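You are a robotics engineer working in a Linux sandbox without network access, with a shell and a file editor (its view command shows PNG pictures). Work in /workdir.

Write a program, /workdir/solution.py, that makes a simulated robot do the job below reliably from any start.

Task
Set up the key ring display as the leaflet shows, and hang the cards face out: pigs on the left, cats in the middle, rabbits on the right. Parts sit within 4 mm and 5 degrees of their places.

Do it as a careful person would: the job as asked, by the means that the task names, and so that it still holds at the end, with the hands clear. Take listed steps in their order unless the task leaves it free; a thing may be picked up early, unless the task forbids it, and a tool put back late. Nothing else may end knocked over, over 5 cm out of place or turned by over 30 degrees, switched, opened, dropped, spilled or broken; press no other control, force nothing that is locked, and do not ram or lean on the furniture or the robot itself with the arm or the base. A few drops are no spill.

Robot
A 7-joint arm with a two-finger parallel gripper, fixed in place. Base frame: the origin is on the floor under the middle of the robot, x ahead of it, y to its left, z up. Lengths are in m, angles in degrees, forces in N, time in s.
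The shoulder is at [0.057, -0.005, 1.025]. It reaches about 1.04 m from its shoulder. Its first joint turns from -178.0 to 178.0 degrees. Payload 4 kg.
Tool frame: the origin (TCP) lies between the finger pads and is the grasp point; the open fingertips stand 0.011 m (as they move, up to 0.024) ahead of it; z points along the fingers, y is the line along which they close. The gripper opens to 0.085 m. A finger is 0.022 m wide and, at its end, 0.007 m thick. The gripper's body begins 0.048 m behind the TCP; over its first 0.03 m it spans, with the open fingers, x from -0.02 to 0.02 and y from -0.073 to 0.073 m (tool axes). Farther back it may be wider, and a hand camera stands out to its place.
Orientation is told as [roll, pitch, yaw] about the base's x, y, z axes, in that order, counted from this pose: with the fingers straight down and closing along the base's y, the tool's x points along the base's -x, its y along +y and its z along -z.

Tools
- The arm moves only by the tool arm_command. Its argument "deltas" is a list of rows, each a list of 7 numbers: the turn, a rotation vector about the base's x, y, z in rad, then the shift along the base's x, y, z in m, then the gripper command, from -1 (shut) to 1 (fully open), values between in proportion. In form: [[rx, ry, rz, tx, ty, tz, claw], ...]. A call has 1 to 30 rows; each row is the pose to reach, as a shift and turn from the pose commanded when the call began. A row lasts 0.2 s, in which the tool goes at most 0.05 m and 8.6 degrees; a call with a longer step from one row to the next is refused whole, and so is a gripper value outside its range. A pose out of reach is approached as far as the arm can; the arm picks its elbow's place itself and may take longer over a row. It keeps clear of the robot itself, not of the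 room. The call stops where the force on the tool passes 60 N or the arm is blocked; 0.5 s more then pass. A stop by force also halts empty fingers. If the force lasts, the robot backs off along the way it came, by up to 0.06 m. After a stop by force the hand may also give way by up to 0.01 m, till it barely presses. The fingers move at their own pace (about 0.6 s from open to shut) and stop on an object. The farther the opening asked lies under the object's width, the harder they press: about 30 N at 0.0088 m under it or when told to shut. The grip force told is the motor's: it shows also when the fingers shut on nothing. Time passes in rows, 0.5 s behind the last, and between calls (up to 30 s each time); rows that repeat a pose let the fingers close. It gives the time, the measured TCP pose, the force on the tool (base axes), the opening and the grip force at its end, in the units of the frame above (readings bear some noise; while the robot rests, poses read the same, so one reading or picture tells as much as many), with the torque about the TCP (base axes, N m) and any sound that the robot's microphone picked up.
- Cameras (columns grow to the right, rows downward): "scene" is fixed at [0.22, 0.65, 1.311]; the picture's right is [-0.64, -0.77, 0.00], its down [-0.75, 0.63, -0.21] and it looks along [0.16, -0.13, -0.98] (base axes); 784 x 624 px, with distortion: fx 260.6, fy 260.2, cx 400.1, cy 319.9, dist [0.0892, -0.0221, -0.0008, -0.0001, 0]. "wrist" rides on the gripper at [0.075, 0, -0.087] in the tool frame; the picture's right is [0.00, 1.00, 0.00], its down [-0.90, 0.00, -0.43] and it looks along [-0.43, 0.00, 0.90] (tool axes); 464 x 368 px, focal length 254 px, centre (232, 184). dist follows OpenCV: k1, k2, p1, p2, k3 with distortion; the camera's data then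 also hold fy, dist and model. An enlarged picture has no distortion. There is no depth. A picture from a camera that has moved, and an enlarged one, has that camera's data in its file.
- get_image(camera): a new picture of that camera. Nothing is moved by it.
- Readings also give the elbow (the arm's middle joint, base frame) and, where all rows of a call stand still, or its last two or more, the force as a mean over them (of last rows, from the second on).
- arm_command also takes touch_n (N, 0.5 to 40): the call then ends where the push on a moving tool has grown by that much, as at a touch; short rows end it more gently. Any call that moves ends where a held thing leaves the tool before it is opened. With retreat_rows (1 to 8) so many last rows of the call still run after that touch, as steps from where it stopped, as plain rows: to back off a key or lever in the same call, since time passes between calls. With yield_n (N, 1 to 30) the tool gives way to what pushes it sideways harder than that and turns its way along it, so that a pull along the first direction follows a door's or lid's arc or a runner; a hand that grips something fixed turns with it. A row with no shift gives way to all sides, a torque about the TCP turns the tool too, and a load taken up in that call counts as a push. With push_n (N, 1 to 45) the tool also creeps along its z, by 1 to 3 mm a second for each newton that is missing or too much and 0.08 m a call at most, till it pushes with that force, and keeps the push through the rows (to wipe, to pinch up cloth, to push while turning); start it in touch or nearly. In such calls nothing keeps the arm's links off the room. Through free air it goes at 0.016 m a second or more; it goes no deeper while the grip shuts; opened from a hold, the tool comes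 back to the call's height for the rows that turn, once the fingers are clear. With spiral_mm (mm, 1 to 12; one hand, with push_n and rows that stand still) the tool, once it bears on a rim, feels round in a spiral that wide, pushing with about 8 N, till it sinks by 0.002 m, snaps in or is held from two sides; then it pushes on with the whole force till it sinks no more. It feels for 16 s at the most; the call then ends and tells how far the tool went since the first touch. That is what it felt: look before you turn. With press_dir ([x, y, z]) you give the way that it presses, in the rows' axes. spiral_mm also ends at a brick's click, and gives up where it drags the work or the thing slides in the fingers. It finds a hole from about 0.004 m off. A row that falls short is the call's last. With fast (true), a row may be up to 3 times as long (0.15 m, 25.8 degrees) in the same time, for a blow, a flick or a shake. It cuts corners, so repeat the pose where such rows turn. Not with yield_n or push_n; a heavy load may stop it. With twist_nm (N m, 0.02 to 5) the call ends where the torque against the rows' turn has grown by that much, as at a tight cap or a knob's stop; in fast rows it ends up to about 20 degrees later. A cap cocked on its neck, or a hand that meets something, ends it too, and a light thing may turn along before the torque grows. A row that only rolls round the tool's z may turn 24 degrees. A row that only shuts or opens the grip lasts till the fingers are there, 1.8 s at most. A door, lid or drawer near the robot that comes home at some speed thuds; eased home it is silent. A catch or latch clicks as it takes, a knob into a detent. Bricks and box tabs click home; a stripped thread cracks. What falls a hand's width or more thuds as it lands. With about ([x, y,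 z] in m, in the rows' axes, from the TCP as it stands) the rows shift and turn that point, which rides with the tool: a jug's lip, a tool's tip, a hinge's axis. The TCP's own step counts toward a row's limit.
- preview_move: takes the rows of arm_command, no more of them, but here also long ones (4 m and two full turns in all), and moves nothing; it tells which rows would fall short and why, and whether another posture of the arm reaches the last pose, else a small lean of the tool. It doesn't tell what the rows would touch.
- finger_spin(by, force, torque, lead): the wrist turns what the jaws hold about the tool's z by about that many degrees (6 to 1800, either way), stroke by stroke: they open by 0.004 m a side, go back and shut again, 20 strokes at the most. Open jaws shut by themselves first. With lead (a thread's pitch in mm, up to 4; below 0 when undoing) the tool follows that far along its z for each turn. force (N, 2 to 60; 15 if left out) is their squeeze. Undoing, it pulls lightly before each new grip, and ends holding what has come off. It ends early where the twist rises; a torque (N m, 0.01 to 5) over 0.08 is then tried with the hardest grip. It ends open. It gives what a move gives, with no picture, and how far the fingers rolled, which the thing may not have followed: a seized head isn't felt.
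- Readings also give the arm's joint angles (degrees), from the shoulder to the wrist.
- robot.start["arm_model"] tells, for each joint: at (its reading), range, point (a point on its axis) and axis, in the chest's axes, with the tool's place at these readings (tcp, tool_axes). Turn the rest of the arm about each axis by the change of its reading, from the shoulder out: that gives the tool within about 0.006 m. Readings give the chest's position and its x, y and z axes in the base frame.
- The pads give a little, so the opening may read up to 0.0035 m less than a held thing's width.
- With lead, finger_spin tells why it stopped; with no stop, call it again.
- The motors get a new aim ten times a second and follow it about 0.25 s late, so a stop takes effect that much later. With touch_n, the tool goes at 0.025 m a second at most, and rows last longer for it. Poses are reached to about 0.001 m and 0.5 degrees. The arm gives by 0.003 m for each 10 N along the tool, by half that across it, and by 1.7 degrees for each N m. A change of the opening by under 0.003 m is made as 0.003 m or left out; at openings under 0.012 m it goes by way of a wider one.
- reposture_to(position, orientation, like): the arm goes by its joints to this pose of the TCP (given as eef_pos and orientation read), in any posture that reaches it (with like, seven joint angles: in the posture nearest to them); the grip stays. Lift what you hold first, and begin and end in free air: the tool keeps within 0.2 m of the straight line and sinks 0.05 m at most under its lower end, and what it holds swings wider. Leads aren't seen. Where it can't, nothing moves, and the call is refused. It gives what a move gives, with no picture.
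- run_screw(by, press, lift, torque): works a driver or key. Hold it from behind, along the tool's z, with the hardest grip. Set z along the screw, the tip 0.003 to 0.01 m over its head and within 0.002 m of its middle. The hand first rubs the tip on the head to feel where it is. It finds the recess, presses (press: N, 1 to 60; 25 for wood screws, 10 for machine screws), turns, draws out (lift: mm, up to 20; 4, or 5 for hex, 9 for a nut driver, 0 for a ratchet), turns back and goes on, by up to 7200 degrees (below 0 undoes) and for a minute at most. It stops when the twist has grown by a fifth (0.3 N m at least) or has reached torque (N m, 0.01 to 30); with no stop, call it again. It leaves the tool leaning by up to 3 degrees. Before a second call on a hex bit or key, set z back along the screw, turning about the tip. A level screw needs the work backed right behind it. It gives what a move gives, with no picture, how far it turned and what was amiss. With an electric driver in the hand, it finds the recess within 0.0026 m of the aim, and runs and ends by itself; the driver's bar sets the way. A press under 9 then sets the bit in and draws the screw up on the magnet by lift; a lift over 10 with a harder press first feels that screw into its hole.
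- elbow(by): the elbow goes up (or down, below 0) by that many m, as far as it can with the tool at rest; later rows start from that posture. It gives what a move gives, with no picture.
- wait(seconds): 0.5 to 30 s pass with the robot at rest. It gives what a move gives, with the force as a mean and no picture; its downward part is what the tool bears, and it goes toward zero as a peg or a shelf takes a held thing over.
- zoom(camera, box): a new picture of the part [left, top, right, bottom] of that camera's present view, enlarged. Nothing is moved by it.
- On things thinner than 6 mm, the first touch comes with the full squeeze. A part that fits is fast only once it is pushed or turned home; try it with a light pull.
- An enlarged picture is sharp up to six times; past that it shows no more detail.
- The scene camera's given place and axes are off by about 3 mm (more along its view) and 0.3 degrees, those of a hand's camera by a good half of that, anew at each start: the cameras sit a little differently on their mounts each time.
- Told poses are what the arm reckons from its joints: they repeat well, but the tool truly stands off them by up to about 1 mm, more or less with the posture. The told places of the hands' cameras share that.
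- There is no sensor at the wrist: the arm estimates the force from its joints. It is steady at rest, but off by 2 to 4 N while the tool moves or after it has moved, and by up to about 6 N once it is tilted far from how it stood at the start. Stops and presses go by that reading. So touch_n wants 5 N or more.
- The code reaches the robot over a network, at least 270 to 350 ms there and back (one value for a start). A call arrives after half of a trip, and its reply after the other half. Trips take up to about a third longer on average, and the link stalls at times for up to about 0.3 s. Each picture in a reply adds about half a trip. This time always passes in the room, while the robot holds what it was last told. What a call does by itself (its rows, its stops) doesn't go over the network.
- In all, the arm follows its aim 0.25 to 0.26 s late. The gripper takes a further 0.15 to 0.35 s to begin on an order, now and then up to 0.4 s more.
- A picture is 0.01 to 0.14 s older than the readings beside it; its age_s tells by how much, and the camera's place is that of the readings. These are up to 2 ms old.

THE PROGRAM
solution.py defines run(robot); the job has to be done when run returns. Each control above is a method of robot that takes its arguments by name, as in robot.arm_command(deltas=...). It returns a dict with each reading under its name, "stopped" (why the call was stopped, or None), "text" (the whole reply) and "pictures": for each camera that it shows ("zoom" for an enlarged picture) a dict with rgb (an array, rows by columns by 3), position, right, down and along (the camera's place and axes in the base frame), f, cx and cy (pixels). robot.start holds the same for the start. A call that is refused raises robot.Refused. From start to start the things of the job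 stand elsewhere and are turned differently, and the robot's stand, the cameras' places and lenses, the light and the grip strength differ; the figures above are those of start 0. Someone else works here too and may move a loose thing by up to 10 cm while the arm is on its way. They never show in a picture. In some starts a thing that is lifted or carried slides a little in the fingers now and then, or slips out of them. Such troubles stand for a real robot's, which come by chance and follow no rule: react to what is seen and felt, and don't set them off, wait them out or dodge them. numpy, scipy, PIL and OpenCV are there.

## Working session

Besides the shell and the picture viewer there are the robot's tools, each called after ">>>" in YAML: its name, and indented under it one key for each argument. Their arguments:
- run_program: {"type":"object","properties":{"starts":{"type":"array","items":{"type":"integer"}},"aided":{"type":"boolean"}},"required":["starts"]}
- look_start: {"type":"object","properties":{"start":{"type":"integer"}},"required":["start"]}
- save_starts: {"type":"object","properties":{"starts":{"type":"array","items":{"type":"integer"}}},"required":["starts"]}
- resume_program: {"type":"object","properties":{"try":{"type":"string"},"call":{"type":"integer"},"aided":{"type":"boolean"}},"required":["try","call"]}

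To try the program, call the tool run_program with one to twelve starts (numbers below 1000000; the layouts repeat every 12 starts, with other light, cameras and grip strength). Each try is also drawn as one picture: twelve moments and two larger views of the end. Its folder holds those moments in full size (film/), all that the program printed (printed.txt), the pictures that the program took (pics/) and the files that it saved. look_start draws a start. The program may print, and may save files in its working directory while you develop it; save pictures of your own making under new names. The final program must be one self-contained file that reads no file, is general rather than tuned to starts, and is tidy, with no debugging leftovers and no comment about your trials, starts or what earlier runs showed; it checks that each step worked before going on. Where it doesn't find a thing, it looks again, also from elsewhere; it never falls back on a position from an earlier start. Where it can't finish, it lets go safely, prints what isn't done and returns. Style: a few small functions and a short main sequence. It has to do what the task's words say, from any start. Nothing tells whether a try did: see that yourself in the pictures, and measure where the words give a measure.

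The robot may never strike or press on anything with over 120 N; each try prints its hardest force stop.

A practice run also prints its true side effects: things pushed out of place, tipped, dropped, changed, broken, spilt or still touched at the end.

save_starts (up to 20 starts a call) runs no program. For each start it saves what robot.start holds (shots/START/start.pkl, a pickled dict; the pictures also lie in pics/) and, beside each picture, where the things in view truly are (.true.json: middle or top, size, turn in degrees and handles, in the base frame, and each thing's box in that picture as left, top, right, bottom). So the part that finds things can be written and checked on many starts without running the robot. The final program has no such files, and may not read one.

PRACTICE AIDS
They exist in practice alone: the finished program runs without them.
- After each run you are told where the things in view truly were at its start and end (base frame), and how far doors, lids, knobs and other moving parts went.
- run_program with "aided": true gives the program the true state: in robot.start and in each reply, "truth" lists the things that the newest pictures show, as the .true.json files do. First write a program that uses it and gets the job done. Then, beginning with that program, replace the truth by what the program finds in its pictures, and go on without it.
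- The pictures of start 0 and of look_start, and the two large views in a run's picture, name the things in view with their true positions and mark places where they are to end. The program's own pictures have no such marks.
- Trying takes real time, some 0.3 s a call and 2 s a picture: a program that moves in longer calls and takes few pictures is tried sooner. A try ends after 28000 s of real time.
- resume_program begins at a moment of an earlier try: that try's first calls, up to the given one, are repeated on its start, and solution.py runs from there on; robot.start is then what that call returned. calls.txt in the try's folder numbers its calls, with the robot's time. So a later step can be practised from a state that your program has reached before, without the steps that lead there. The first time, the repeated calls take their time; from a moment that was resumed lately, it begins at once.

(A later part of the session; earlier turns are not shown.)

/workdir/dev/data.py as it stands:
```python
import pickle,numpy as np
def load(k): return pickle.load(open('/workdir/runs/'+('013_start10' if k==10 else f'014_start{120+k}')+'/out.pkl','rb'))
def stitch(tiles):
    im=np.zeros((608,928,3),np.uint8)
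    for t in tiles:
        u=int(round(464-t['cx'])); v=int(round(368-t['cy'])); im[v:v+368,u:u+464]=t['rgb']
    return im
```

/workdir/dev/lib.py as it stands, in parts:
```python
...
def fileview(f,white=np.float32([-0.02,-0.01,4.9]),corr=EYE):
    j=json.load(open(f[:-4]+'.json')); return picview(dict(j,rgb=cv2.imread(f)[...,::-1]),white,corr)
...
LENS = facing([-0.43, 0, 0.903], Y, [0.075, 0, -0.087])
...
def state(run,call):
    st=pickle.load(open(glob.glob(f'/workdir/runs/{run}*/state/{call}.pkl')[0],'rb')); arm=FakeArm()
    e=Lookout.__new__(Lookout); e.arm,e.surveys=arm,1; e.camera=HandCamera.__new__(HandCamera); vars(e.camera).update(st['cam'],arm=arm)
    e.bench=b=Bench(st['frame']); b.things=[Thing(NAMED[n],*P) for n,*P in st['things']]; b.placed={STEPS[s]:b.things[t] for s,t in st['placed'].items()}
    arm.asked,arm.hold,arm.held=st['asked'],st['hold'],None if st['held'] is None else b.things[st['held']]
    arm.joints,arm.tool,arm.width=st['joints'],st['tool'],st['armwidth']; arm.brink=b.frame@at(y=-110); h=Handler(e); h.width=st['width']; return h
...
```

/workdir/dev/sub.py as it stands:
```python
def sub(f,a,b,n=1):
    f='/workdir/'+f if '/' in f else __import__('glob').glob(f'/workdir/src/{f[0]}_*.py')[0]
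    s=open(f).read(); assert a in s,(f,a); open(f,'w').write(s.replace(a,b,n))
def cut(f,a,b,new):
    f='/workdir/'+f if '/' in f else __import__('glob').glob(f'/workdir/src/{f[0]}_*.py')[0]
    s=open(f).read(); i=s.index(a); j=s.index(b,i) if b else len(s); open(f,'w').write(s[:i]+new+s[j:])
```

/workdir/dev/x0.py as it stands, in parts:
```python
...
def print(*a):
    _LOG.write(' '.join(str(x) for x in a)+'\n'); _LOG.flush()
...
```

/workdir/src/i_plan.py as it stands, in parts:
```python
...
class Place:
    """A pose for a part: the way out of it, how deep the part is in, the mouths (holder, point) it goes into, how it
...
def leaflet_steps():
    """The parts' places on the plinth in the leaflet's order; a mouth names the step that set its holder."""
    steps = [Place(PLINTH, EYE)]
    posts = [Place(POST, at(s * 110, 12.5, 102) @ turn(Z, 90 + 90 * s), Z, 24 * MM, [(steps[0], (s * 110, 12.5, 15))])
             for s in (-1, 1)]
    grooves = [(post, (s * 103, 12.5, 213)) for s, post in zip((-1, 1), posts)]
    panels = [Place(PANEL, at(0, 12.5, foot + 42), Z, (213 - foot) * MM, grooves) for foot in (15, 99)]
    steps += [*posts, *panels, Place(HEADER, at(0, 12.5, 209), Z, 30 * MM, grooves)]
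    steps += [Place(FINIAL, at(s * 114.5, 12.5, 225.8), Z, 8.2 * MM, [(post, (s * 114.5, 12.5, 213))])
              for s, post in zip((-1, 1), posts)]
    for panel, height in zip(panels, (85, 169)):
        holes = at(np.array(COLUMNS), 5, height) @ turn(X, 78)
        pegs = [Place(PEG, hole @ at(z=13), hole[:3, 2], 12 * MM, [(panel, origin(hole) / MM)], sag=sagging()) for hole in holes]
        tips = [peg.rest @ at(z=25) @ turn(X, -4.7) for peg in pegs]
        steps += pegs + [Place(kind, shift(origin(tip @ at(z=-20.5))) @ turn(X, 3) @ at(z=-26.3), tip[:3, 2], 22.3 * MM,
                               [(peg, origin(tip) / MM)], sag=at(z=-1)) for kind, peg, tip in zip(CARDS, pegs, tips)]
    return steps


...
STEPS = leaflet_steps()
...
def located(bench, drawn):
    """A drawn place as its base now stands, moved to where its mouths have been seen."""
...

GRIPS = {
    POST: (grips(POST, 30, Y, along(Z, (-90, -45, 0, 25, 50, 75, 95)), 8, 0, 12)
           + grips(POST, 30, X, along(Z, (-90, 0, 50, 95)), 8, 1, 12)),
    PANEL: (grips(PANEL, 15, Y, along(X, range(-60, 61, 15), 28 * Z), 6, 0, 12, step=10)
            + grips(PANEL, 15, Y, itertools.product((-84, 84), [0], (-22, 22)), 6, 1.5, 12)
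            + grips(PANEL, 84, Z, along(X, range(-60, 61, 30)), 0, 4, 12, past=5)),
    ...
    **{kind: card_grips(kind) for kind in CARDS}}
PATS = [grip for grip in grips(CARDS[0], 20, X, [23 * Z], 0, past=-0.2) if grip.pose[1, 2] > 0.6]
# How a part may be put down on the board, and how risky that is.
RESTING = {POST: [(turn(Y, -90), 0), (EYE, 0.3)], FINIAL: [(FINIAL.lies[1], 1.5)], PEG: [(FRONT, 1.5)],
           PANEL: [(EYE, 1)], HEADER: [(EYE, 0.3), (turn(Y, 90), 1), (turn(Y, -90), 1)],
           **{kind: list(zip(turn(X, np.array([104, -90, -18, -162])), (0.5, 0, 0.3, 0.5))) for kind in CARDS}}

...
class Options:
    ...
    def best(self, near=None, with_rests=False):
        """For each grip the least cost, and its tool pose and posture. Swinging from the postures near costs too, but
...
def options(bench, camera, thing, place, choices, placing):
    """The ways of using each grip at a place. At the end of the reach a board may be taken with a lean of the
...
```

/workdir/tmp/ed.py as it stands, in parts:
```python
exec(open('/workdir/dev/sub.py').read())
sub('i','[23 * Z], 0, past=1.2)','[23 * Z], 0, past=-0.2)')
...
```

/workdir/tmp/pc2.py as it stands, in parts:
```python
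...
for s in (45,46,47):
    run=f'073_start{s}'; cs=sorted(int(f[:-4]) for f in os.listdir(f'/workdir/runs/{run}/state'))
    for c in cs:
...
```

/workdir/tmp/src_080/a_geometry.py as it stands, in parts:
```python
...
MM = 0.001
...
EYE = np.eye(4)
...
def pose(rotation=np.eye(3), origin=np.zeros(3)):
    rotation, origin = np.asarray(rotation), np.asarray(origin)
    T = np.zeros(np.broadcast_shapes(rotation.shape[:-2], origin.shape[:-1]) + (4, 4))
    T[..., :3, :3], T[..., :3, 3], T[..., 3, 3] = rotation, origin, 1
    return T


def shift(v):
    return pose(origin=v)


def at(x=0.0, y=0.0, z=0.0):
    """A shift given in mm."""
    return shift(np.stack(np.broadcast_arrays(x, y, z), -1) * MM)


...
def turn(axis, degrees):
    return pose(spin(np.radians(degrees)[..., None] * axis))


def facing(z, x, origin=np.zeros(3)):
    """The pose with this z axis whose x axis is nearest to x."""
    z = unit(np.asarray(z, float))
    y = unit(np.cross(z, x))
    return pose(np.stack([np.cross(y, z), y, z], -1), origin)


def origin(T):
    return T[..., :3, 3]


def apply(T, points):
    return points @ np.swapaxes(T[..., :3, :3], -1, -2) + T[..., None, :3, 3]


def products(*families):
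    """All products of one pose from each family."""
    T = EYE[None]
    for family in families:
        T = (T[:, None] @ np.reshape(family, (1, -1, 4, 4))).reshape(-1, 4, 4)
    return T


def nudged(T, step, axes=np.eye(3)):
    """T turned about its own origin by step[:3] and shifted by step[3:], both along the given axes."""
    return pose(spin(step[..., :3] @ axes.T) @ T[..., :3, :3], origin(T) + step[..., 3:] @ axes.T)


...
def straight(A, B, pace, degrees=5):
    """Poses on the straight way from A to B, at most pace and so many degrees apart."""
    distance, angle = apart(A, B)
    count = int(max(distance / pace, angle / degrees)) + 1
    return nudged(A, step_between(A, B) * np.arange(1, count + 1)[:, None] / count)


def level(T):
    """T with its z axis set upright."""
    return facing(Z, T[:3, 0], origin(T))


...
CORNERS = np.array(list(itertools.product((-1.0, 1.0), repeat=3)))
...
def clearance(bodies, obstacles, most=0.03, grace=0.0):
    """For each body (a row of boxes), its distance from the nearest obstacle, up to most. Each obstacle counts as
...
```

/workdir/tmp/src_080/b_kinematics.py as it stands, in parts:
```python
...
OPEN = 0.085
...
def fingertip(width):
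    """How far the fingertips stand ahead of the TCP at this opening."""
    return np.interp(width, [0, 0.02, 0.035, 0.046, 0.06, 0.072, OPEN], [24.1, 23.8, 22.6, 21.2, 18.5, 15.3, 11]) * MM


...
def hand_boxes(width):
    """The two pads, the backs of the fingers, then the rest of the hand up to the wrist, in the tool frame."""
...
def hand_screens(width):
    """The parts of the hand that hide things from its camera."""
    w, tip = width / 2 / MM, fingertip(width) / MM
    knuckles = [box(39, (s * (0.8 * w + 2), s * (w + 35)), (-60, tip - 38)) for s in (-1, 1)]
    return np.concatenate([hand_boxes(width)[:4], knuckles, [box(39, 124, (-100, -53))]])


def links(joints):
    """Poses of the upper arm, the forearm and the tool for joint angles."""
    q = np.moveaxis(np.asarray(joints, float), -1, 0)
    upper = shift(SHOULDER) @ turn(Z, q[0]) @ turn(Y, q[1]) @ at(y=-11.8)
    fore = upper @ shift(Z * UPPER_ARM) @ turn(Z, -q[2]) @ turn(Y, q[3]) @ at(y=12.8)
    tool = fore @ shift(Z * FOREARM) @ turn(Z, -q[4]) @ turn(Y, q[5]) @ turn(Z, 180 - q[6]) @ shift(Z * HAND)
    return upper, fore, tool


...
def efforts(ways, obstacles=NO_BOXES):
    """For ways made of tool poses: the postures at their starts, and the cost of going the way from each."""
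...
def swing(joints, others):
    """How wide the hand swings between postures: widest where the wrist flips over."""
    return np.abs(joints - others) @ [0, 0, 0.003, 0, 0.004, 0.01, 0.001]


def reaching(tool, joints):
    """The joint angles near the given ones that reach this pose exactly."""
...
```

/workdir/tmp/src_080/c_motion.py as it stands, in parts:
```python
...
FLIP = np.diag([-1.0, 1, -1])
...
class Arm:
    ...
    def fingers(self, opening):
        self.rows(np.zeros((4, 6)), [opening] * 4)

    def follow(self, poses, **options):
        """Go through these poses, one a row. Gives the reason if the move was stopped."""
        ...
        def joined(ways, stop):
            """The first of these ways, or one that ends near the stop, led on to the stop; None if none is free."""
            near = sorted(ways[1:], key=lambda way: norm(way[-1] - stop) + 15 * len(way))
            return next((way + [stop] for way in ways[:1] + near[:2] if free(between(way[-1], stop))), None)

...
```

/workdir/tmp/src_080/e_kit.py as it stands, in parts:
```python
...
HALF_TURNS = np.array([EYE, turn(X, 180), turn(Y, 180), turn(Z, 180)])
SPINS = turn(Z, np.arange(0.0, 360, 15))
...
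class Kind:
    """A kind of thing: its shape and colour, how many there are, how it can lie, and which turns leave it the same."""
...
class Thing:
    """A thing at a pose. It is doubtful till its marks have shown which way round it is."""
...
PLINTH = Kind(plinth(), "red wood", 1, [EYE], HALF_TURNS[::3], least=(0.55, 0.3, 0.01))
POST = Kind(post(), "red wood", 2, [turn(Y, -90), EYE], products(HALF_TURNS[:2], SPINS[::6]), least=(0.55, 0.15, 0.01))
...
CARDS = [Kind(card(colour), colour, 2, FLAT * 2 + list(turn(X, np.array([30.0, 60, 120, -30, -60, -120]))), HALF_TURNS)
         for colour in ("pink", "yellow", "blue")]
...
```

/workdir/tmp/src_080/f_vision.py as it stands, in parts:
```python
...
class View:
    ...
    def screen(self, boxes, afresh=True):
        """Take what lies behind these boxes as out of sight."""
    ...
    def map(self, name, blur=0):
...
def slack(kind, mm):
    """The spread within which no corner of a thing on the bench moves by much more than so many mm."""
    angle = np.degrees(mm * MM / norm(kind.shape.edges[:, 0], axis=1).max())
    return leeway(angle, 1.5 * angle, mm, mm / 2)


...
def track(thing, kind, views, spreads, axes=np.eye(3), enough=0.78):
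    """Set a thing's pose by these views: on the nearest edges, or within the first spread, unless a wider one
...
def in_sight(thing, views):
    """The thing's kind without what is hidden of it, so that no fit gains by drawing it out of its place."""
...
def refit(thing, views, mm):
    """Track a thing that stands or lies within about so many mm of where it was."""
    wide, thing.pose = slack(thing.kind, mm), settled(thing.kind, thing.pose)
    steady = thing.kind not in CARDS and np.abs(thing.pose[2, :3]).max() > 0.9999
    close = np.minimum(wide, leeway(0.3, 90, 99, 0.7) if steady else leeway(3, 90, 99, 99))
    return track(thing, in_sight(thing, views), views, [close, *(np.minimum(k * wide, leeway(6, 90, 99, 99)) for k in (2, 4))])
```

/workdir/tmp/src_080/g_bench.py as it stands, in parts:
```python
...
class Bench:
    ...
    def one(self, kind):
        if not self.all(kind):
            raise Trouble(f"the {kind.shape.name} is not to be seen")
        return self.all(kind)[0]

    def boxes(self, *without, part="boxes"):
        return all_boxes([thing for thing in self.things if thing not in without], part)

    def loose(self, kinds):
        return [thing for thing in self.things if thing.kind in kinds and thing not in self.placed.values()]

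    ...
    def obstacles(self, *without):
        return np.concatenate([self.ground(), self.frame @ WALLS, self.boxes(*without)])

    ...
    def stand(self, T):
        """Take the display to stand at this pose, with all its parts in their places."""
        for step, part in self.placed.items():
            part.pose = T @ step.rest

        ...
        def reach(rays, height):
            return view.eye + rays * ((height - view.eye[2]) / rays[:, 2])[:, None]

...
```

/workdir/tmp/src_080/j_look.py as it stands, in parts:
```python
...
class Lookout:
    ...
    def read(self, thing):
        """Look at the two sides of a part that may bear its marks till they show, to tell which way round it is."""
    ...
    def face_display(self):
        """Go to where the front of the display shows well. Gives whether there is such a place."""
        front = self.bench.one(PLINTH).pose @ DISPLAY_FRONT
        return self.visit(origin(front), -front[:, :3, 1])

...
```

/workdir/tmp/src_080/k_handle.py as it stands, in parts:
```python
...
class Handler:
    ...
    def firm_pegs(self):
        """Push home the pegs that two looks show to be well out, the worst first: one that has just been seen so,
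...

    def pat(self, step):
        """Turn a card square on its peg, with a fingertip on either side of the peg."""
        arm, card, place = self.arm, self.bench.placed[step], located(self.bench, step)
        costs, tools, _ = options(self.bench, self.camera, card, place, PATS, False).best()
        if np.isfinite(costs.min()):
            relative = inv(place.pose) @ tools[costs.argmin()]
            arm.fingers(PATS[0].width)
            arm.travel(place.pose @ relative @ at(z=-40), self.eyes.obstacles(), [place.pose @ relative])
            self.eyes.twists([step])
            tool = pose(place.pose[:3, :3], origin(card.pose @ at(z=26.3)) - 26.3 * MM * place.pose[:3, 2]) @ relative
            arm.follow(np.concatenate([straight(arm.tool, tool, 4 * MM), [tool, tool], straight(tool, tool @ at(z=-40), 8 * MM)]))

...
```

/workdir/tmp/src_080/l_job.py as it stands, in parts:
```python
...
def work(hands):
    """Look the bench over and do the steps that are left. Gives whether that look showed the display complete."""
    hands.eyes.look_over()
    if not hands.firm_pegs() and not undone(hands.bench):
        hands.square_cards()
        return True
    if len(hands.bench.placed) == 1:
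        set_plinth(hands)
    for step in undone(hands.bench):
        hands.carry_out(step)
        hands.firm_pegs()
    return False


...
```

```bash
cd /workdir && export OMP_NUM_THREADS=1 OPENBLAS_NUM_THREADS=1 && cat > tmp/pl.py <<'E'
exec(open('/workdir/dev/lib.py').read())
import os
run=sys.argv[1]; P=at(*map(float,sys.argv[2:4]),764)@turn(Z,float(sys.argv[4]))
calls=[l.split() for l in open(f'/workdir/runs/{run}/calls.txt')]
pics=sorted(glob.glob(f'/workdir/runs/{run}/pics/*_zoom.png'),key=lambda f:int(os.path.basename(f).split('_')[0]))
zs=[c for c in calls if c[3]=='zoom']; n=0
for c,f in list(zip(zs,pics))[::-1]:
    j=json.load(open(f[:-4]+'.json'))
    if j['f']>400: continue
    v=fileview(f); e=origin(inv(P)@v.camera)/MM
    if e[1]>-220: continue
    v.screen(v.camera@inv(LENS)@hand_screens(0.03),afresh=False); v.past_hand=v.depth.copy(); out=[]
    for parts in (STEPS[:6],STEPS[:4],STEPS[:1]):
        v.screen(np.concatenate([P@o.pose@o.kind.shape.screens for o in STEPS if o not in parts]))
        shape=joined(*[(s.kind.shape,s.pose) for s in parts])
        t=Thing(Kind(shape,"red wood",1,[EYE],least=(0.45,0,0)),P@at(x=1))
        try:
            if len(parts)>1: track(t,in_sight(t,[v]),[v],[slack(t.kind,2.5)*k for k in (1,2,4)],enough=0.6)
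            else: t=Thing(PLINTH,P@at(x=1)); refit(t,[v],2)
        except Trouble as x: out.append(str(x)); continue
        out.append(str((origin(inv(P)@t.pose)/MM).round(1)))
    print(run,c[0],*out,e.round(),flush=True); n+=1
    if n>3: break
E
ls runs | grep 080; (python tmp/pl.py 080_start311 317 501 -43 & python tmp/pl.py 080_start314 330 517 -45 & python tmp/pl.py 080_start308 332 503 -47 & python tmp/pl.py 080_start310 371 458 -45 & python tmp/pl.py 080_start313 363 475 -47 & python tmp/pl.py 080_start315 283 564 -48 & wait) | sort
```

```text
080_start308
080_start309
080_start310
080_start311
080_start312
080_start313
080_start314
080_start315
080_start308 1497 [ 0.5 -1.6 -2.2] [ 0.1 -0.6 -3.4] [ 0.  -1.1 -2.4] [  37. -224.  207.]
080_start308 1533 [ 1.  -0.7 -2.1] [ 1.1 -0.6 -2.2] [ 1.1 -0.5 -1.6] [  94. -257.  337.]
080_start308 1560 [ 0.4  0.4 -0.6] [ 0.4  0.6 -0.9] [ 0.3  0.4 -0.4] [ -87. -275.  329.]
080_start308 79 the plinth is hidden the plinth is hidden the plinth is hidden [-237. -323.  216.]
080_start310 1055 [ 0.4 -0.  -3.1] [ 0.2  0.6 -3.8] [ 0.2  0.3 -3.2] [  38. -231.  196.]
080_start310 1080 [-1.3  0.4 -4. ] [-1.4  0.8 -4.3] [-1.3  0.1 -3.4] [  72. -337.  284.]
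080_start310 320 the plinth is hidden the plinth is hidden the plinth is hidden [-271. -236.  175.]
080_start310 786 [-0.5  3.  -4.2] [-0.5  3.  -4.2] [ 1.1  0.1 -2.2] [ 400. -243.  106.]
080_start311 1528 [0.1 0.9 0.3] [0.1 1.1 0.1] [ 0.2  1.2 -0.1] [ -14. -227.  280.]
080_start311 1547 [0.2 1.1 0. ] [ 0.2  1.2 -0.1] [ 0.3  1.2 -0.1] [ -73. -231.  211.]
080_start311 1763 [-0.3 -0.8 -0.5] [-1.2 -0.2 -0.7] [-0.  -0.1 -1. ] [-102. -234.  272.]
080_start311 1779 [-0.3  0.1 -0.3] [ 0.1  0.6 -1. ] [ 0.2  0.6 -0.8] [ -29. -222.  185.]
080_start313 1076 [ 1.1  5.2 -0.7] [ 1.2  4.9 -0.4] [ 1.2  4.7 -1. ] [ -96. -247.  135.]
080_start313 1299 [-0.3  1.7  0.9] [-0.3  1.5  1. ] [1.  2.7 0. ] [-109. -229.  188.]
080_start313 1325 [1.5 0.7 0.1] [ 1.5  1.1 -0.3] [ 1.4  1.2 -0.4] [ 127. -303.  275.]
080_start313 323 [-0.2  5.8 -1.8] [-0.1  1.  -1. ] [0.2 3.1 2.4] [ -97. -283.  176.]
080_start314 1169 [-0.6  3.2 -0.2] [-0.9  4.  -1.1] [-1.4  3.6 -0.9] [  45. -231.  286.]
080_start314 145 [-1.3  3.8 -2.1] [-1.2  3.5 -1.8] [-1.5  3.2 -1.8] [ -36. -275.  165.]
080_start314 147 [ 1.6  4.1 -1.7] [ 1.6  4.2 -1.7] [ 1.5  2.  -0.7] [-174. -325.  184.]
080_start314 558 [-0.   3.4 -0.2] [-0.1  3.9 -0.3] [-0.6  3.9 -0.9] [  14. -220.  288.]
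080_start315 1110 [-0.5 -2.3  1.2] [-0.6 -1.7  0.3] [-0.8 -1.9  0.4] [  81. -232.  182.]
080_start315 1113 [ 0.3 -1.8  1.1] [ 0.3 -1.7  1.1] [ 0.1 -1.8  1.3] [  16. -228.  193.]
080_start315 284 [ 0.2 -2.9  0.9] [ 0.2 -2.8  0.8] the plinth is not where it was thought to be [  38. -326.  166.]
080_start315 605 [-0.7 -4.1  0.9] [-0.6 -3.9  0.6] [-0.6 -2.9 -0.7] [  55. -260.  292.]
```

```bash
cd /workdir && export OMP_NUM_THREADS=1 OPENBLAS_NUM_THREADS=1 && diff -r src tmp/src_080 && cat > tmp/e.py <<'E'
exec(open('/workdir/dev/sub.py').read())
sub('i','''    for panel, height in zip(panels, (85, 169)):''','''    for panel, height, way_on in zip(panels, (85, 169), (20.5, 21.5)):''')
sub('i','''        steps += pegs + [Place(kind, shift(origin(tip @ at(z=-20.5))) @ turn(X, 3) @ at(z=-26.3), tip[:3, 2], 22.3 * MM,
                               [(peg, origin(tip) / MM)], sag=at(z=-1)) for kind, peg, tip in zip(CARDS, pegs, tips)]''',
'''        steps += pegs + [Place(kind, shift(origin(tip @ at(z=-way_on))) @ turn(X, 3) @ at(z=-26.3), tip[:3, 2], (way_on + 1.8) * MM,
                               [(peg, origin(tip) / MM)], sag=at(z=-1)) for kind, peg, tip in zip(CARDS, pegs, tips)]''')
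sub('i','''if grip.pose[1, 2] > 0.6]
''','''if grip.pose[1, 2] > 0.6]
# Tool poses in a post's axes, with the shut fingertips against its outer face near the top.
NUDGES = products(np.array([at(x=-14.9 - 11 * np.sin(np.radians(dip)), z=85) @ turn(Y, dip) for dip in (20, 35, 50, 65)]),
                  facing(X, Z), HALF_TURNS[::3], shift(-Z * fingertip(0)))
''')
sub('k','''    def pat(self, step):''','''    def plumb_posts(self):
        """Push the posts upright from outside: an upper panel that has shifted sideways holds one of them aslant."""
        arm, bench = self.arm, self.bench
        self.eyes.face_display()
        self.eyes.follow(origin(bench.one(PLINTH).pose))
        arm.fingers(0)
        for step in [step for step in STEPS if step.kind is POST]:
            upright = located(bench, step).pose
            ways = np.stack([upright @ at(x=-35) @ NUDGES, upright @ NUDGES], 1)
            free = clearance(ways[:, 1:] @ hand_boxes(0), bench.boxes(bench.placed[step])) > 5 * MM
            costs = np.where(free, efforts(ways, self.eyes.obstacles())[1].min(1), np.inf)
            start, tool = ways[costs.argmin()]
            if np.isfinite(costs.min()) and arm.reach(start, self.eyes.obstacles(), [tool]):
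                arm.follow(np.concatenate([straight(arm.tool, tool, 4 * MM), [tool, tool], straight(tool, start, 8 * MM)]))

    def pat(self, step):''')
sub('l','''        hands.firm_pegs()
    return False''','''        hands.firm_pegs()
    hands.plumb_posts()
    return False''')
E
python tmp/e.py; diff -r src tmp/src_080 | wc -l; sed -n 60,80p dev/lib.py; sed -n '/def boxes/,/def display/p' src/g_bench.py | head -50; sed -n '/^def options/,/^def stages/p;/^def hand_costs/,/^$/p' src/i_plan.py | head -70; for r in runs/075_start57 runs/075_start59 runs/075_start60 runs/075_start62 runs/075_start63 runs/073_start4[567] runs/073_start5[456] runs/068_start3[5689] runs/068_start41 runs/068_start44; do echo $r $(ls $r/state 2>/dev/null| sort -n | tail -3); done
```

```text
33
    return picview(dict(tiles[0],rgb=W/N),white,corr)
def survey_views(o):
    white,corr=calib(o); V=[]
    for tiles,r in o['survey']:
        v=stitched(tiles,white,corr); v.screen(toolof(r)@hand_boxes(0.085)[:7]); V.append(v)
    return V
def plan_view(B,extra=[]):
    im=np.full((230,400,3),255,np.uint8)
    def px(p): q=apply(inv(B.frame),p)[:,:2]/MM; return np.int32(np.stack([q[:,0]*0.38+200,140-q[:,1]*0.38],1))
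    col={'pink':(180,120,255),'yellow':(0,200,255),'blue':(255,120,0),'green':(0,160,0),'white':(0,0,0),'red wood':(40,70,160)}
    for b,c in [(B.frame@BOARD,(200,200,200))]+[(b,col.get(t.kind.colour,(120,170,190))) for t in B.things for b in t.boxes]+extra:
        cv2.polylines(im,[cv2.convexHull(px(apply(b,CORNERS)))],True,c,1)
    P=B.one(PLINTH).pose; cv2.line(im,*px(apply(P,np.array([[-.08,-.052,0],[.08,-.052,0]]))).tolist(),(0,0,255),2)
    return im
class FakeArm(Arm):
    def __init__(self): pass
def state(run,call):
    st=pickle.load(open(glob.glob(f'/workdir/runs/{run}*/state/{call}.pkl')[0],'rb')); arm=FakeArm()
    e=Lookout.__new__(Lookout); e.arm,e.surveys=arm,1; e.camera=HandCamera.__new__(HandCamera); vars(e.camera).update(st['cam'],arm=arm)
    e.bench=b=Bench(st['frame']); b.things=[Thing(NAMED[n],*P) for n,*P in st['things']]; b.placed={STEPS[s]:b.things[t] for s,t in st['placed'].items()}
    arm.asked,arm.hold,arm.held=st['asked'],st['hold'],None if st['held'] is None else b.things[st['held']]
    def boxes(self, *without, part="boxes"):
        return all_boxes([thing for thing in self.things if thing not in without], part)

    def loose(self, kinds):
        return [thing for thing in self.things if thing.kind in kinds and thing not in self.placed.values()]

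    def ground(self):
        return self.frame @ [BOARD, TABLE]

    def obstacles(self, *without):
        return np.concatenate([self.ground(), self.frame @ WALLS, self.boxes(*without)])

    def reframe(self):
        """Set the frame of the board by its holders, if they stand as packed."""
        seen, packed = origin(np.array([self.one(kind).pose for kind in PACKING])), origin(np.array(list(PACKING.values())))
        twist = turn(Z, heading(seen[1:].mean(0) - seen[0]) - heading(packed[1:].mean(0) - packed[0]))
        frame = shift(seen.mean(0)) @ twist @ shift(-packed.mean(0))
        if norm(apply(frame, packed) - seen, axis=1).max() < 6 * MM:
            self.frame = frame

    def display(self):
def hand_costs(bench, thing, place, tools, widths, placing):
    """How near the hand comes to other things with these tool poses at a place, as a cost (inf: it doesn't fit)."""
    sunk = min(clearance(place.pose @ place.kind.shape.boxes[None], bench.ground())[0], 0) - place.drop
    ground, others = np.concatenate([shift(Z * sunk) @ bench.ground(), bench.frame @ WALLS, STAND]), bench.boxes(thing)
    fall = landing(place.kind, place.pose, np.linspace([0], [1], 7)) if placing and topples(place.kind, place.pose) else NO_BOXES
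    around, cost = np.concatenate([others, products(fall, place.kind.shape.boxes)]), np.zeros(len(tools))
    for width in np.unique(widths):
        these = np.flatnonzero(widths == width)
        back, lifted = hand_way(place, tools[these])
        for poses, opening, boxes, least in ((back[:, :1], width, ground, -1.2 * MM), (back, width + PLAY, around, 0.8 * MM),
                                             (lifted, width, others, 2 * MM), (back[:, :1], width + PLAY, ground, -1.2 * MM)):
            left = np.isfinite(cost[these])
            bodies = poses[left][:, :, None] @ hand_boxes(opening)
            room = clearance(bodies.reshape(-1, poses.shape[1] * bodies.shape[2], 4, 4), boxes, 6 * MM)
            cost[these[left]] += np.where(room < least, np.inf, (6 * MM - room) * (80 if boxes is ground else 150))
    return cost

def options(bench, camera, thing, place, choices, placing):
    """The ways of using each grip at a place. At the end of the reach a board may be taken with a lean of the
    hand, which it follows as the fingers close."""
    leans = np.array([0.0, -8, 8] if place.kind in (PANEL, HEADER) and not placing else [0.0])
    tools = products(place.pose, place.kind.same)[None, :, None] @ np.array([grip.pose for grip in choices])[:, None, None]
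    tools = (tools @ at(z=10) @ turn(X, leans) @ at(z=-10)).reshape(-1, 4, 4)
    widths, cost = np.repeat([[grip.width, grip.flaw / 2] for grip in choices], len(tools) // len(choices), 0).T
    cost += np.resize((10 if place.mouths else 2) * (leans != 0), len(cost))
    possible = (norm(origin(tools @ shift(-HAND * Z)) - SHOULDER, axis=1) < 0.731) & (tools[:, 2, 2] < 0.1)
    these = np.flatnonzero(possible & (not placing or not blocked(bench, thing, place)))
    cost[these] += hand_costs(bench, thing, place, tools[these], widths[these], placing)
    these = these[np.isfinite(cost[these])]
    for failure in bench.failures * bool(len(these)):
        distance, angle = apart(tools[these], failure)
        cost[these] += 1.5 * (distance < 0.015) * (angle < 18)
    joints, strain = np.zeros((len(tools), 2 * len(SWIVELS), 7)), np.full((len(tools), 2 * len(SWIVELS)), np.inf)
    if len(these):
        ends = np.concatenate([way[:, [-1, 0]] for way in hand_way(place, tools[these])], 1)
        joints[these], strain[these] = efforts(ends, bench.obstacles(thing))
    if placing and place.mouths:
        screens = bench.boxes(thing, part="screens")
        for k in np.flatnonzero(np.isfinite(strain).any(1)):
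            cost[k] += blindness(camera, place, tools[k], widths[k], screens)
    return Options(*(table.reshape(len(choices), -1, *table.shape[1:]) for table in (tools, joints, cost[:, None] + strain)))


def blindness(camera, place, tool, width, screens):
    """How poorly the camera will see the mouths of a place, and the end of the part that goes in."""
    mouths = place.points()
    lifted = place.way(0.015)[0] @ inv(place.pose) @ tool
    eye, ends = origin(lifted @ camera.lens), mouths + 0.015 * place.out
    slant = np.degrees(np.arccos(unit(eye - mouths) @ place.out))
    outside = (np.abs(camera.pixels(lifted, mouths) - camera.size / 2) > camera.size / 2 - 15).any(1)
    covered = hidden(eye, ends, lifted @ hand_screens(width)) | hidden(eye, mouths + 2 * MM * place.out, screens)
    return (2 * outside + covered + 0.04 * np.maximum(np.abs(slant - 45) - 15, 0)).mean()


def stages(bench, camera, thing, goals, between):
runs/075_start57 1030.pkl 1131.pkl 1139.pkl
runs/075_start59 1083.pkl 1190.pkl 1201.pkl
runs/075_start60 1259.pkl 1341.pkl 1349.pkl
runs/075_start62 1229.pkl 1311.pkl 1319.pkl
runs/075_start63 1313.pkl 1441.pkl 1450.pkl
runs/073_start45 830.pkl 845.pkl 945.pkl
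runs/073_start46 1044.pkl 1054.pkl 1139.pkl
runs/073_start47 983.pkl 1084.pkl 1190.pkl
runs/073_start54 1257.pkl 1343.pkl 1430.pkl
runs/073_start55 1586.pkl 1598.pkl 1708.pkl
runs/073_start56 1179.pkl 1273.pkl 1364.pkl
runs/068_start35 820.pkl 836.pkl 935.pkl
runs/068_start36 1034.pkl 1048.pkl 1152.pkl
runs/068_start38 886.pkl 899.pkl 1002.pkl
runs/068_start39 976.pkl 988.pkl 1094.pkl
runs/068_start41 1071.pkl 1086.pkl 1185.pkl
runs/068_start44 1215.pkl 1229.pkl 1323.pkl
```

```bash
cd /workdir && export OMP_NUM_THREADS=1 OPENBLAS_NUM_THREADS=1 && cat > tmp/tp.py <<'E'
exec(open('/workdir/dev/lib.py').read())
import os
class R:
    class Refused(Exception): pass
    def __init__(s,arm): s.arm=arm; s.log=[]; s.w=arm.width
    def reply(s,T,j): return dict(orientation=Rotation.from_matrix(T[:3,:3]@FLIP).as_euler('xyz',degrees=True),eef_pos=origin(T),width=s.w,stopped=None,gripper_force=0,**{'joint angles':j})
    def reposture_to(s,position,orientation,like): s.log.append('rep'); return s.reply(links(np.array(like))[2],like)
    def arm_command(s,deltas,**k):
        d=np.array(deltas); assert len(d)<=30; s.w=(d[-1,6]+1)/2*OPEN; P=np.array([nudged(s.arm.tool,x[:6]) for x in d])
        assert norm(np.diff(np.vstack([np.zeros(3),d[:,3:6]]),axis=0),axis=1).max()<0.05
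        C=apply(inv(s.base)@P[:,None]@hand_boxes(s.w)[:2],CORNERS).reshape(len(P),-1,3)/MM; k=np.abs(C[...,0]).argmin(); c=C.reshape(-1,3)[k]
        s.log.append('rows%d %s dip%.0f'%(len(d),c.round(1),np.degrees(np.arcsin(-P[-1][2,2]))) if len(d)>12 else 'rows%d'%len(d))
        return s.reply(P[-1],reaching(P[-1],s.arm.joints))
for run in sys.argv[1:]:
    call=max(int(f[:-4]) for f in os.listdir(f'/workdir/runs/{run}/state'))
    h=state(run,call); b=h.bench; h.arm.held=None; r=h.arm.robot=R(h.arm); r.base=level(b.one(PLINTH).pose); b.stand(r.base)
    h.eyes.follow=lambda p: None
    t=time.process_time(); h.plumb_posts(); print(run,len(b.placed),'%.1fs'%(time.process_time()-t),r.log,flush=True)
    out=[]
    for s in STEPS[17:]:
        for later in STEPS[STEPS.index(s):]:
            pass
        card=b.placed.get(s) or b.loose([s.kind])[0]
        p=located(b,s); q=replace(p,pose=shift(p.out*MM)@p.pose,depth=p.depth-MM)
        out.append([(int(np.isfinite(c).sum()),round(float(c.min()),2)) for x in (q,p) for c in [options(b,h.camera,card,x,GRIPS[s.kind],True).best()[0]]])
    print(run,'cards',out,flush=True)
E
(python tmp/tp.py 075_start57 075_start59 & python tmp/tp.py 075_start60 075_start62 & python tmp/tp.py 075_start63 073_start45 & python tmp/tp.py 073_start46 073_start54 & python tmp/tp.py 073_start55 073_start56 & python tmp/tp.py 068_start41 068_start35 & wait) 2>&1 | sort | cut -c1-420
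```

```text
068_start35 20 2.2s ['rep', 'rep', 'rep', 'rows4', 'rep', 'rep', 'rows16 [124.9  20.  191.6] dip65']
068_start35 cards [[(62, 1.12), (46, 1.14)], [(36, 1.23), (30, 1.36)], [(36, 1.4), (30, 1.53)]]
068_start41 20 0.6s ['rep', 'rows4', 'rep', 'rep', 'rep', 'rows16 [124.9  20.  191.6] dip65']
068_start41 cards [[(100, 0.77), (78, 0.92)], [(100, 0.86), (78, 0.93)], [(94, 1.01), (72, 1.15)]]
073_start45 20 0.2s ['rep', 'rows4', 'rep', 'rep', 'rows16 [124.9  12.5 191.6] dip65']
073_start45 cards [[(100, 0.78), (78, 0.92)], [(100, 0.86), (78, 0.98)], [(96, 1.01), (74, 1.16)]]
073_start46 20 10.3s ['rep', 'rep', 'rep', 'rows4', 'rep', 'rep', 'rows16 [124.9  20.  191.6] dip65']
073_start46 cards [[(56, 1.14), (42, 1.28)], [(36, 1.35), (30, 1.49)], [(30, 1.22), (24, 1.3)]]
073_start54 20 0.3s ['rep', 'rows4', 'rep', 'rep', 'rep', 'rows16 [124.9  20.  191.6] dip65']
073_start54 cards [[(100, 0.79), (78, 0.93)], [(100, 0.9), (78, 1.04)], [(60, 1.08), (46, 1.23)]]
073_start55 20 1.1s ['rep', 'rep', 'rep', 'rep', 'rows4', 'rep', 'rep', 'rep', 'rep', 'rows16 [124.9  20.  191.6] dip65']
073_start55 cards [[(100, 0.76), (78, 0.91)], [(84, 0.98), (62, 1.08)], [(70, 1.09), (56, 1.24)]]
073_start56 20 0.3s ['rep', 'rows4', 'rep', 'rep', 'rows16 [124.9  20.  191.6] dip65']
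073_start56 cards [[(88, 0.95), (66, 1.07)], [(76, 1.09), (62, 1.23)], [(36, 1.33), (30, 1.47)]]
075_start57 20 0.4s ['rep', 'rows4', 'rep', 'rep', 'rep', 'rows16 [124.9  20.  191.6] dip65']
075_start57 cards [[(100, 0.77), (78, 0.92)], [(96, 0.9), (74, 1.02)], [(80, 1.05), (64, 1.2)]]
075_start59 20 0.2s ['rep', 'rows4', 'rep', 'rep', 'rows16 [124.9  20.  191.6] dip65']
075_start59 cards [[(60, 1.01), (46, 1.16)], [(36, 1.25), (30, 1.39)], [(36, 1.41), (30, 1.54)]]
075_start60 20 7.1s ['rep', 'rep', 'rep', 'rows4', 'rep', 'rep', 'rows16 [124.9  20.  191.6] dip65']
075_start60 cards [[(84, 0.97), (62, 1.08)], [(76, 1.1), (62, 1.24)], [(36, 1.33), (30, 1.46)]]
075_start62 20 0.4s ['rep', 'rows4', 'rep', 'rep', 'rep', 'rows16 [124.9  20.  191.6] dip65']
075_start62 cards [[(84, 0.86), (64, 1.0)], [(76, 1.05), (62, 1.2)], [(36, 1.26), (30, 1.4)]]
075_start63 20 0.4s ['rep', 'rows4', 'rep', 'rep', 'rep', 'rows16 [124.9  20.  191.6] dip65']
075_start63 cards [[(100, 0.77), (78, 0.92)], [(96, 0.88), (74, 0.95)], [(88, 1.03), (68, 1.17)]]
```

```bash
cd /workdir && export OMP_NUM_THREADS=1 OPENBLAS_NUM_THREADS=1 && cat > tmp/e.py <<'E'
exec(open('/workdir/dev/sub.py').read())
sub('i','''# Tool poses in a post's axes, with the shut fingertips against its outer face near the top.
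NUDGES = products(np.array([at(x=-14.9 - 11 * np.sin(np.radians(dip)), z=85) @ turn(Y, dip) for dip in (20, 35, 50, 65)]),
                  facing(X, Z), HALF_TURNS[::3], shift(-Z * fingertip(0)))
''','''NUDGES = nudges()
''')
sub('i','''GRIPS = {
''','''def nudges():
    """Tool poses in a post's axes, with a corner of the shut fingertips against its outer face near the top."""
    ways = products(turn(Z, np.arange(-60.0, 61, 20)), turn(Y, np.array([20.0, 40, 60])), facing(X, Z), SPINS[::3])
    corners = apply(ways[:, None] @ hand_boxes(0)[:2], CORNERS).reshape(len(ways), -1, 3)
    tools = at(x=-14.9, z=90) @ shift(-corners[np.arange(len(ways)), corners[..., 0].argmax(1)]) @ ways
    return tools[clearance(tools[:, None] @ hand_boxes(0)[2:], POST.shape.boxes) > MM]


GRIPS = {
''')
E
python tmp/e.py; grep -n "^SPINS" src/*.py; sed -i 's/^    out=\[\]/    continue\n    out=[]/' tmp/tp.py; python - <<'E'
exec(open('/workdir/dev/lib.py').read())
print(len(NUDGES), len(SPINS))
E
(python tmp/tp.py 075_start57 075_start59 068_start36 & python tmp/tp.py 075_start60 075_start62 068_start38 & python tmp/tp.py 075_start63 073_start45 068_start39 & python tmp/tp.py 073_start46 073_start54 068_start44 & python tmp/tp.py 073_start55 073_start56 & python tmp/tp.py 068_start41 068_start35 073_start47 & wait) 2>&1 | sort | cut -c1-420
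```

```text
src/e_kit.py:6:SPINS = turn(Z, np.arange(0.0, 360, 15))
126 24
068_start35 20 0.8s ['rep', 'rows4', 'rep', 'rows16 [-124.9   12.5  192. ] dip60', 'rep', 'rep', 'rep', 'rows16 [124.9  12.5 192. ] dip60']
068_start36 20 1.3s ['rep', 'rep', 'rep', 'rep', 'rows4', 'rep', 'rep', 'rep', 'rep', 'rows16 [-124.9   12.5  192. ] dip60', 'rep', 'rep', 'rep', 'rows16 [124.9  12.5 192. ] dip60']
068_start38 20 2.0s ['rep', 'rep', 'rows4', 'rep', 'rep', 'rep', 'rep', 'rows16 [-124.9   12.5  192. ] dip60', 'rep', 'rep', 'rep', 'rows16 [124.9  12.5 192. ] dip60']
068_start39 20 2.7s ['rep', 'rep', 'rep', 'rep', 'rows4', 'rep', 'rep', 'rep', 'rows16 [-124.9   12.5  192. ] dip40', 'rep', 'rep', 'rep', 'rep', 'rep', 'rows16 [124.9  12.5 192. ] dip60']
068_start41 20 0.5s ['rep', 'rows4', 'rep', 'rep', 'rows16 [-124.9   12.5  192. ] dip60', 'rep', 'rep', 'rep', 'rep', 'rows16 [124.9  12.5 192. ] dip60']
068_start44 20 0.7s ['rep', 'rows4', 'rep', 'rows16 [-124.9   12.5  192. ] dip60', 'rep', 'rep', 'rep', 'rep', 'rep', 'rows16 [124.9  12.5 192. ] dip60']
073_start45 20 20.1s ['rep', 'rep', 'rows4', 'rep', 'rep', 'rep', 'rows16 [124.9  12.5 192. ] dip60']
073_start46 20 9.7s ['rep', 'rep', 'rep', 'rows4', 'rep', 'rep', 'rep', 'rows16 [-124.9   12.5  192. ] dip60', 'rep', 'rep', 'rep', 'rep', 'rows16 [124.9  12.5 192. ] dip60']
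073_start47 20 3.8s ['rep', 'rep', 'rep', 'rep', 'rows4', 'rep', 'rep', 'rep', 'rep', 'rows16 [-124.9   12.5  192. ] dip60', 'rep', 'rep', 'rep', 'rep', 'rows16 [124.9  12.5 192. ] dip60']
073_start54 20 0.8s ['rep', 'rows4', 'rep', 'rep', 'rows16 [-124.9   12.5  192. ] dip60', 'rep', 'rep', 'rep', 'rep', 'rep', 'rows16 [124.9  12.5 192. ] dip40']
073_start55 20 19.5s ['rep', 'rep', 'rep', 'rep', 'rows4', 'rep', 'rep', 'rep', 'rep', 'rep', 'rep', 'rows16 [124.9  12.5 192. ] dip60']
073_start56 20 16.2s ['rep', 'rep', 'rows4', 'rep', 'rep', 'rep', 'rep', 'rep', 'rows16 [-124.9   12.5  192. ] dip60', 'rep', 'rep', 'rep', 'rep', 'rep', 'rows16 [124.9  12.5 192. ] dip60']
075_start57 20 0.5s ['rep', 'rows4', 'rep', 'rows16 [-124.9   12.5  192. ] dip60', 'rep', 'rep', 'rep', 'rep', 'rep', 'rows16 [124.9  12.5 192. ] dip60']
075_start59 20 7.5s ['rep', 'rows4', 'rep', 'rep', 'rep', 'rows16 [-124.9   12.5  192. ] dip60', 'rep', 'rep', 'rep', 'rep', 'rows16 [124.9  12.5 192. ] dip60']
075_start60 20 7.8s ['rep', 'rep', 'rep', 'rows4', 'rep', 'rep', 'rep', 'rows16 [-124.9   12.5  192. ] dip60', 'rep', 'rep', 'rep', 'rep', 'rows16 [124.9  12.5 192. ] dip60']
075_start62 20 0.9s ['rep', 'rows4', 'rep', 'rep', 'rep', 'rows16 [-124.9   12.5  192. ] dip60', 'rep', 'rep', 'rep', 'rep', 'rep', 'rep', 'rep', 'rows16 [124.9  12.5 192. ] dip60']
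075_start63 20 0.6s ['rep', 'rows4', 'rep', 'rows16 [-124.9   12.5  192. ] dip60', 'rep', 'rep', 'rep', 'rep', 'rows16 [124.9  12.5 192. ] dip60']
```

```bash
cd /workdir && export OMP_NUM_THREADS=1 OPENBLAS_NUM_THREADS=1 && cat > tmp/e.py <<'E'
exec(open('/workdir/dev/sub.py').read())
sub('k','''            free = clearance(ways[:, 1:] @ hand_boxes(0), bench.boxes(bench.placed[step])) > 5 * MM
            costs = np.where(free, efforts(ways, self.eyes.obstacles())[1].min(1), np.inf)
            start, tool = ways[costs.argmin()]
            if np.isfinite(costs.min()) and arm.reach(start, self.eyes.obstacles(), [tool]):
                arm.follow(np.concatenate([straight(arm.tool, tool, 4 * MM), [tool, tool], straight(tool, start, 8 * MM)]))
''','''            ways = ways[clearance(ways[:, 1:] @ hand_boxes(0), bench.boxes(bench.placed[step])) > 8 * MM]
            joints, strain = efforts(ways, self.eyes.obstacles())
            costs = (strain + swing(joints, arm.joints)).min(1)
            for start, tool in ways[np.argsort(costs)[:min(4, np.isfinite(costs).sum())]]:
                if arm.reach(start, self.eyes.obstacles(), [tool]):
                    arm.follow(np.concatenate([straight(arm.tool, tool, 4 * MM), [tool, tool], straight(tool, start, 8 * MM)]))
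                    break
''')
E
python tmp/e.py; sed -n '/^def swing(/,/^$/p' src/b_kinematics.py; sed -i "s/s.log.append('rep')/s.log.append('r')/; s/ dip%.0f'%(len(d),c.round(1),/ q%s dip%.0f'%(len(d),c.round(1),s.arm.joints.round().astype(int),/" tmp/tp.py
(python tmp/tp.py 075_start57 075_start59 068_start36 & python tmp/tp.py 075_start60 075_start62 068_start38 & python tmp/tp.py 075_start63 073_start45 068_start39 & python tmp/tp.py 073_start46 073_start54 068_start44 & python tmp/tp.py 073_start55 073_start56 & python tmp/tp.py 068_start41 068_start35 073_start47 & wait) 2>&1 | sort | tr -d "'," | cut -c1-420
```

```text
def swing(joints, others):
    """How wide the hand swings between postures: widest where the wrist flips over."""
    return np.abs(joints - others) @ [0, 0, 0.003, 0, 0.004, 0.01, 0.001]

068_start35 20 0.6s [r rows4 r rows16 [-124.9   12.5  192. ] q[  93   58  -17   50 -118  -94  -25] dip40 r r r rows16 [124.9  12.5 192. ] q[  12   64  -67   48 -154  -98  -81] dip60]
068_start36 20 0.5s [r r r rows4 r r r r r rows16 [-124.9   12.5  192. ] q[  91   49  -20   70 -112  -77   21] dip40 r r r r rows16 [124.9  12.5 192. ] q[ 13  41   0 109  94 -69  14] dip20]
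068_start38 20 1.9s [r r rows4 r r r r rows16 [-124.9   12.5  192. ] q[91 55  0 41 30 88 37] dip60 r r r r rows16 [124.9  -9.5 192. ] q[ 21  50   0  64 -44  91  34] dip40]
068_start39 20 0.8s [r r rows4 r r rows16 [-124.9   12.5  192. ] q[ 96  60 -17  44  65  86  31] dip40 r r r r rows16 [124.9  12.5 192. ] q[ 29  48 -19  57 -14  87 -69] dip60]
068_start41 20 0.8s [r rows4 r r rows16 [-124.9   12.5  192. ] q[ 92  61 -34  47  79  92  28] dip40 r r r r r r rows16 [124.9  12.5 192. ] q[ 20  61 -34  50 -16  95  22] dip40]
068_start44 20 0.6s [r rows4 r rows16 [-124.9   12.5  192. ] q[  88   60  -17   46 -118  -95  -23] dip40 r r r r r rows16 [124.9  12.5 192. ] q[   7   64  -67   47 -154  -98  -81] dip60]
073_start45 20 1.2s [r rows4 r r r r r r rows16 [-124.9   12.5  192. ] q[ 97  59 -17  47  65  86  30] dip40 r r r r rows16 [124.9  12.5 192. ] q[ 29  48 -19  58 -14  87 -69] dip60]
073_start46 20 9.4s [r r r rows4 r r r rows16 [-124.9   12.5  192. ] q[87 45  0 60 31 78 35] dip60 r r r r rows16 [124.9  12.5 192. ] q[ 12  44   0  77 -50  79  31] dip40]
073_start47 20 3.9s [r r r r rows4 r r r r rows16 [-124.9   12.5  192. ] q[92 50  0 50 30 83 35] dip60 r r r r r rows16 [124.9  12.5 192. ] q[ 29  42   0  66 -29  83 -65] dip60]
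073_start54 20 0.5s [r rows4 r r rows16 [-124.9   12.5  192. ] q[  96   58  -17   49 -116  -87  -18] dip40 r r r r rows16 [124.9  12.5 192. ] q[ 18  37   0 125  79 -65 -19] dip20]
073_start55 20 66.7s [r r r r rows4 r r r rows16 [124.9  12.5 192. ] q[ 35  22   0 119 -96  30  -9] dip40]
073_start56 20 4.6s [r r rows4 r r r r r r rows16 [-124.9   12.5  192. ] q[96 55 17 42 16 86 41] dip60 r r r r rows16 [124.9  -9.5 192. ] q[ 19  48   0  70 -45  89  35] dip40]
075_start57 20 0.3s [r rows4 r r rows16 [-124.9   12.5  192. ] q[  91   61  -34   50 -102  -92  -19] dip40 r r r r r r rows16 [124.9  12.5 192. ] q[ 22  56   0  73 119 -93  -1] dip20]
075_start59 20 108.7s [r rows4 r r r rows16 [124.9  12.5 192. ] q[ 28  29   0  91 -35  55  89] dip60]
075_start60 20 7.5s [r r r rows4 r r r rows16 [-124.9   12.5  192. ] q[  93   54    0   42   30   88 -144] dip60 r r r r rows16 [124.9  12.5 192. ] q[ 32  49   0  52 -25  96 -55] dip60]
075_start62 20 0.7s [r rows4 r r rows16 [-124.9   12.5  192. ] q[  89   49  -19   69 -112  -77  -23] dip40 r r r r r rows16 [124.9  12.5 192. ] q[ 18  36   0 127  64 -61  28] dip20]
075_start63 20 0.5s [r rows4 r r rows16 [-124.9   12.5  192. ] q[  96   58  -17   50 -115  -84  -16] dip40 r r r r r rows16 [124.9  12.5 192. ] q[ 21  40   0 118  82 -65 -24] dip20]
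```

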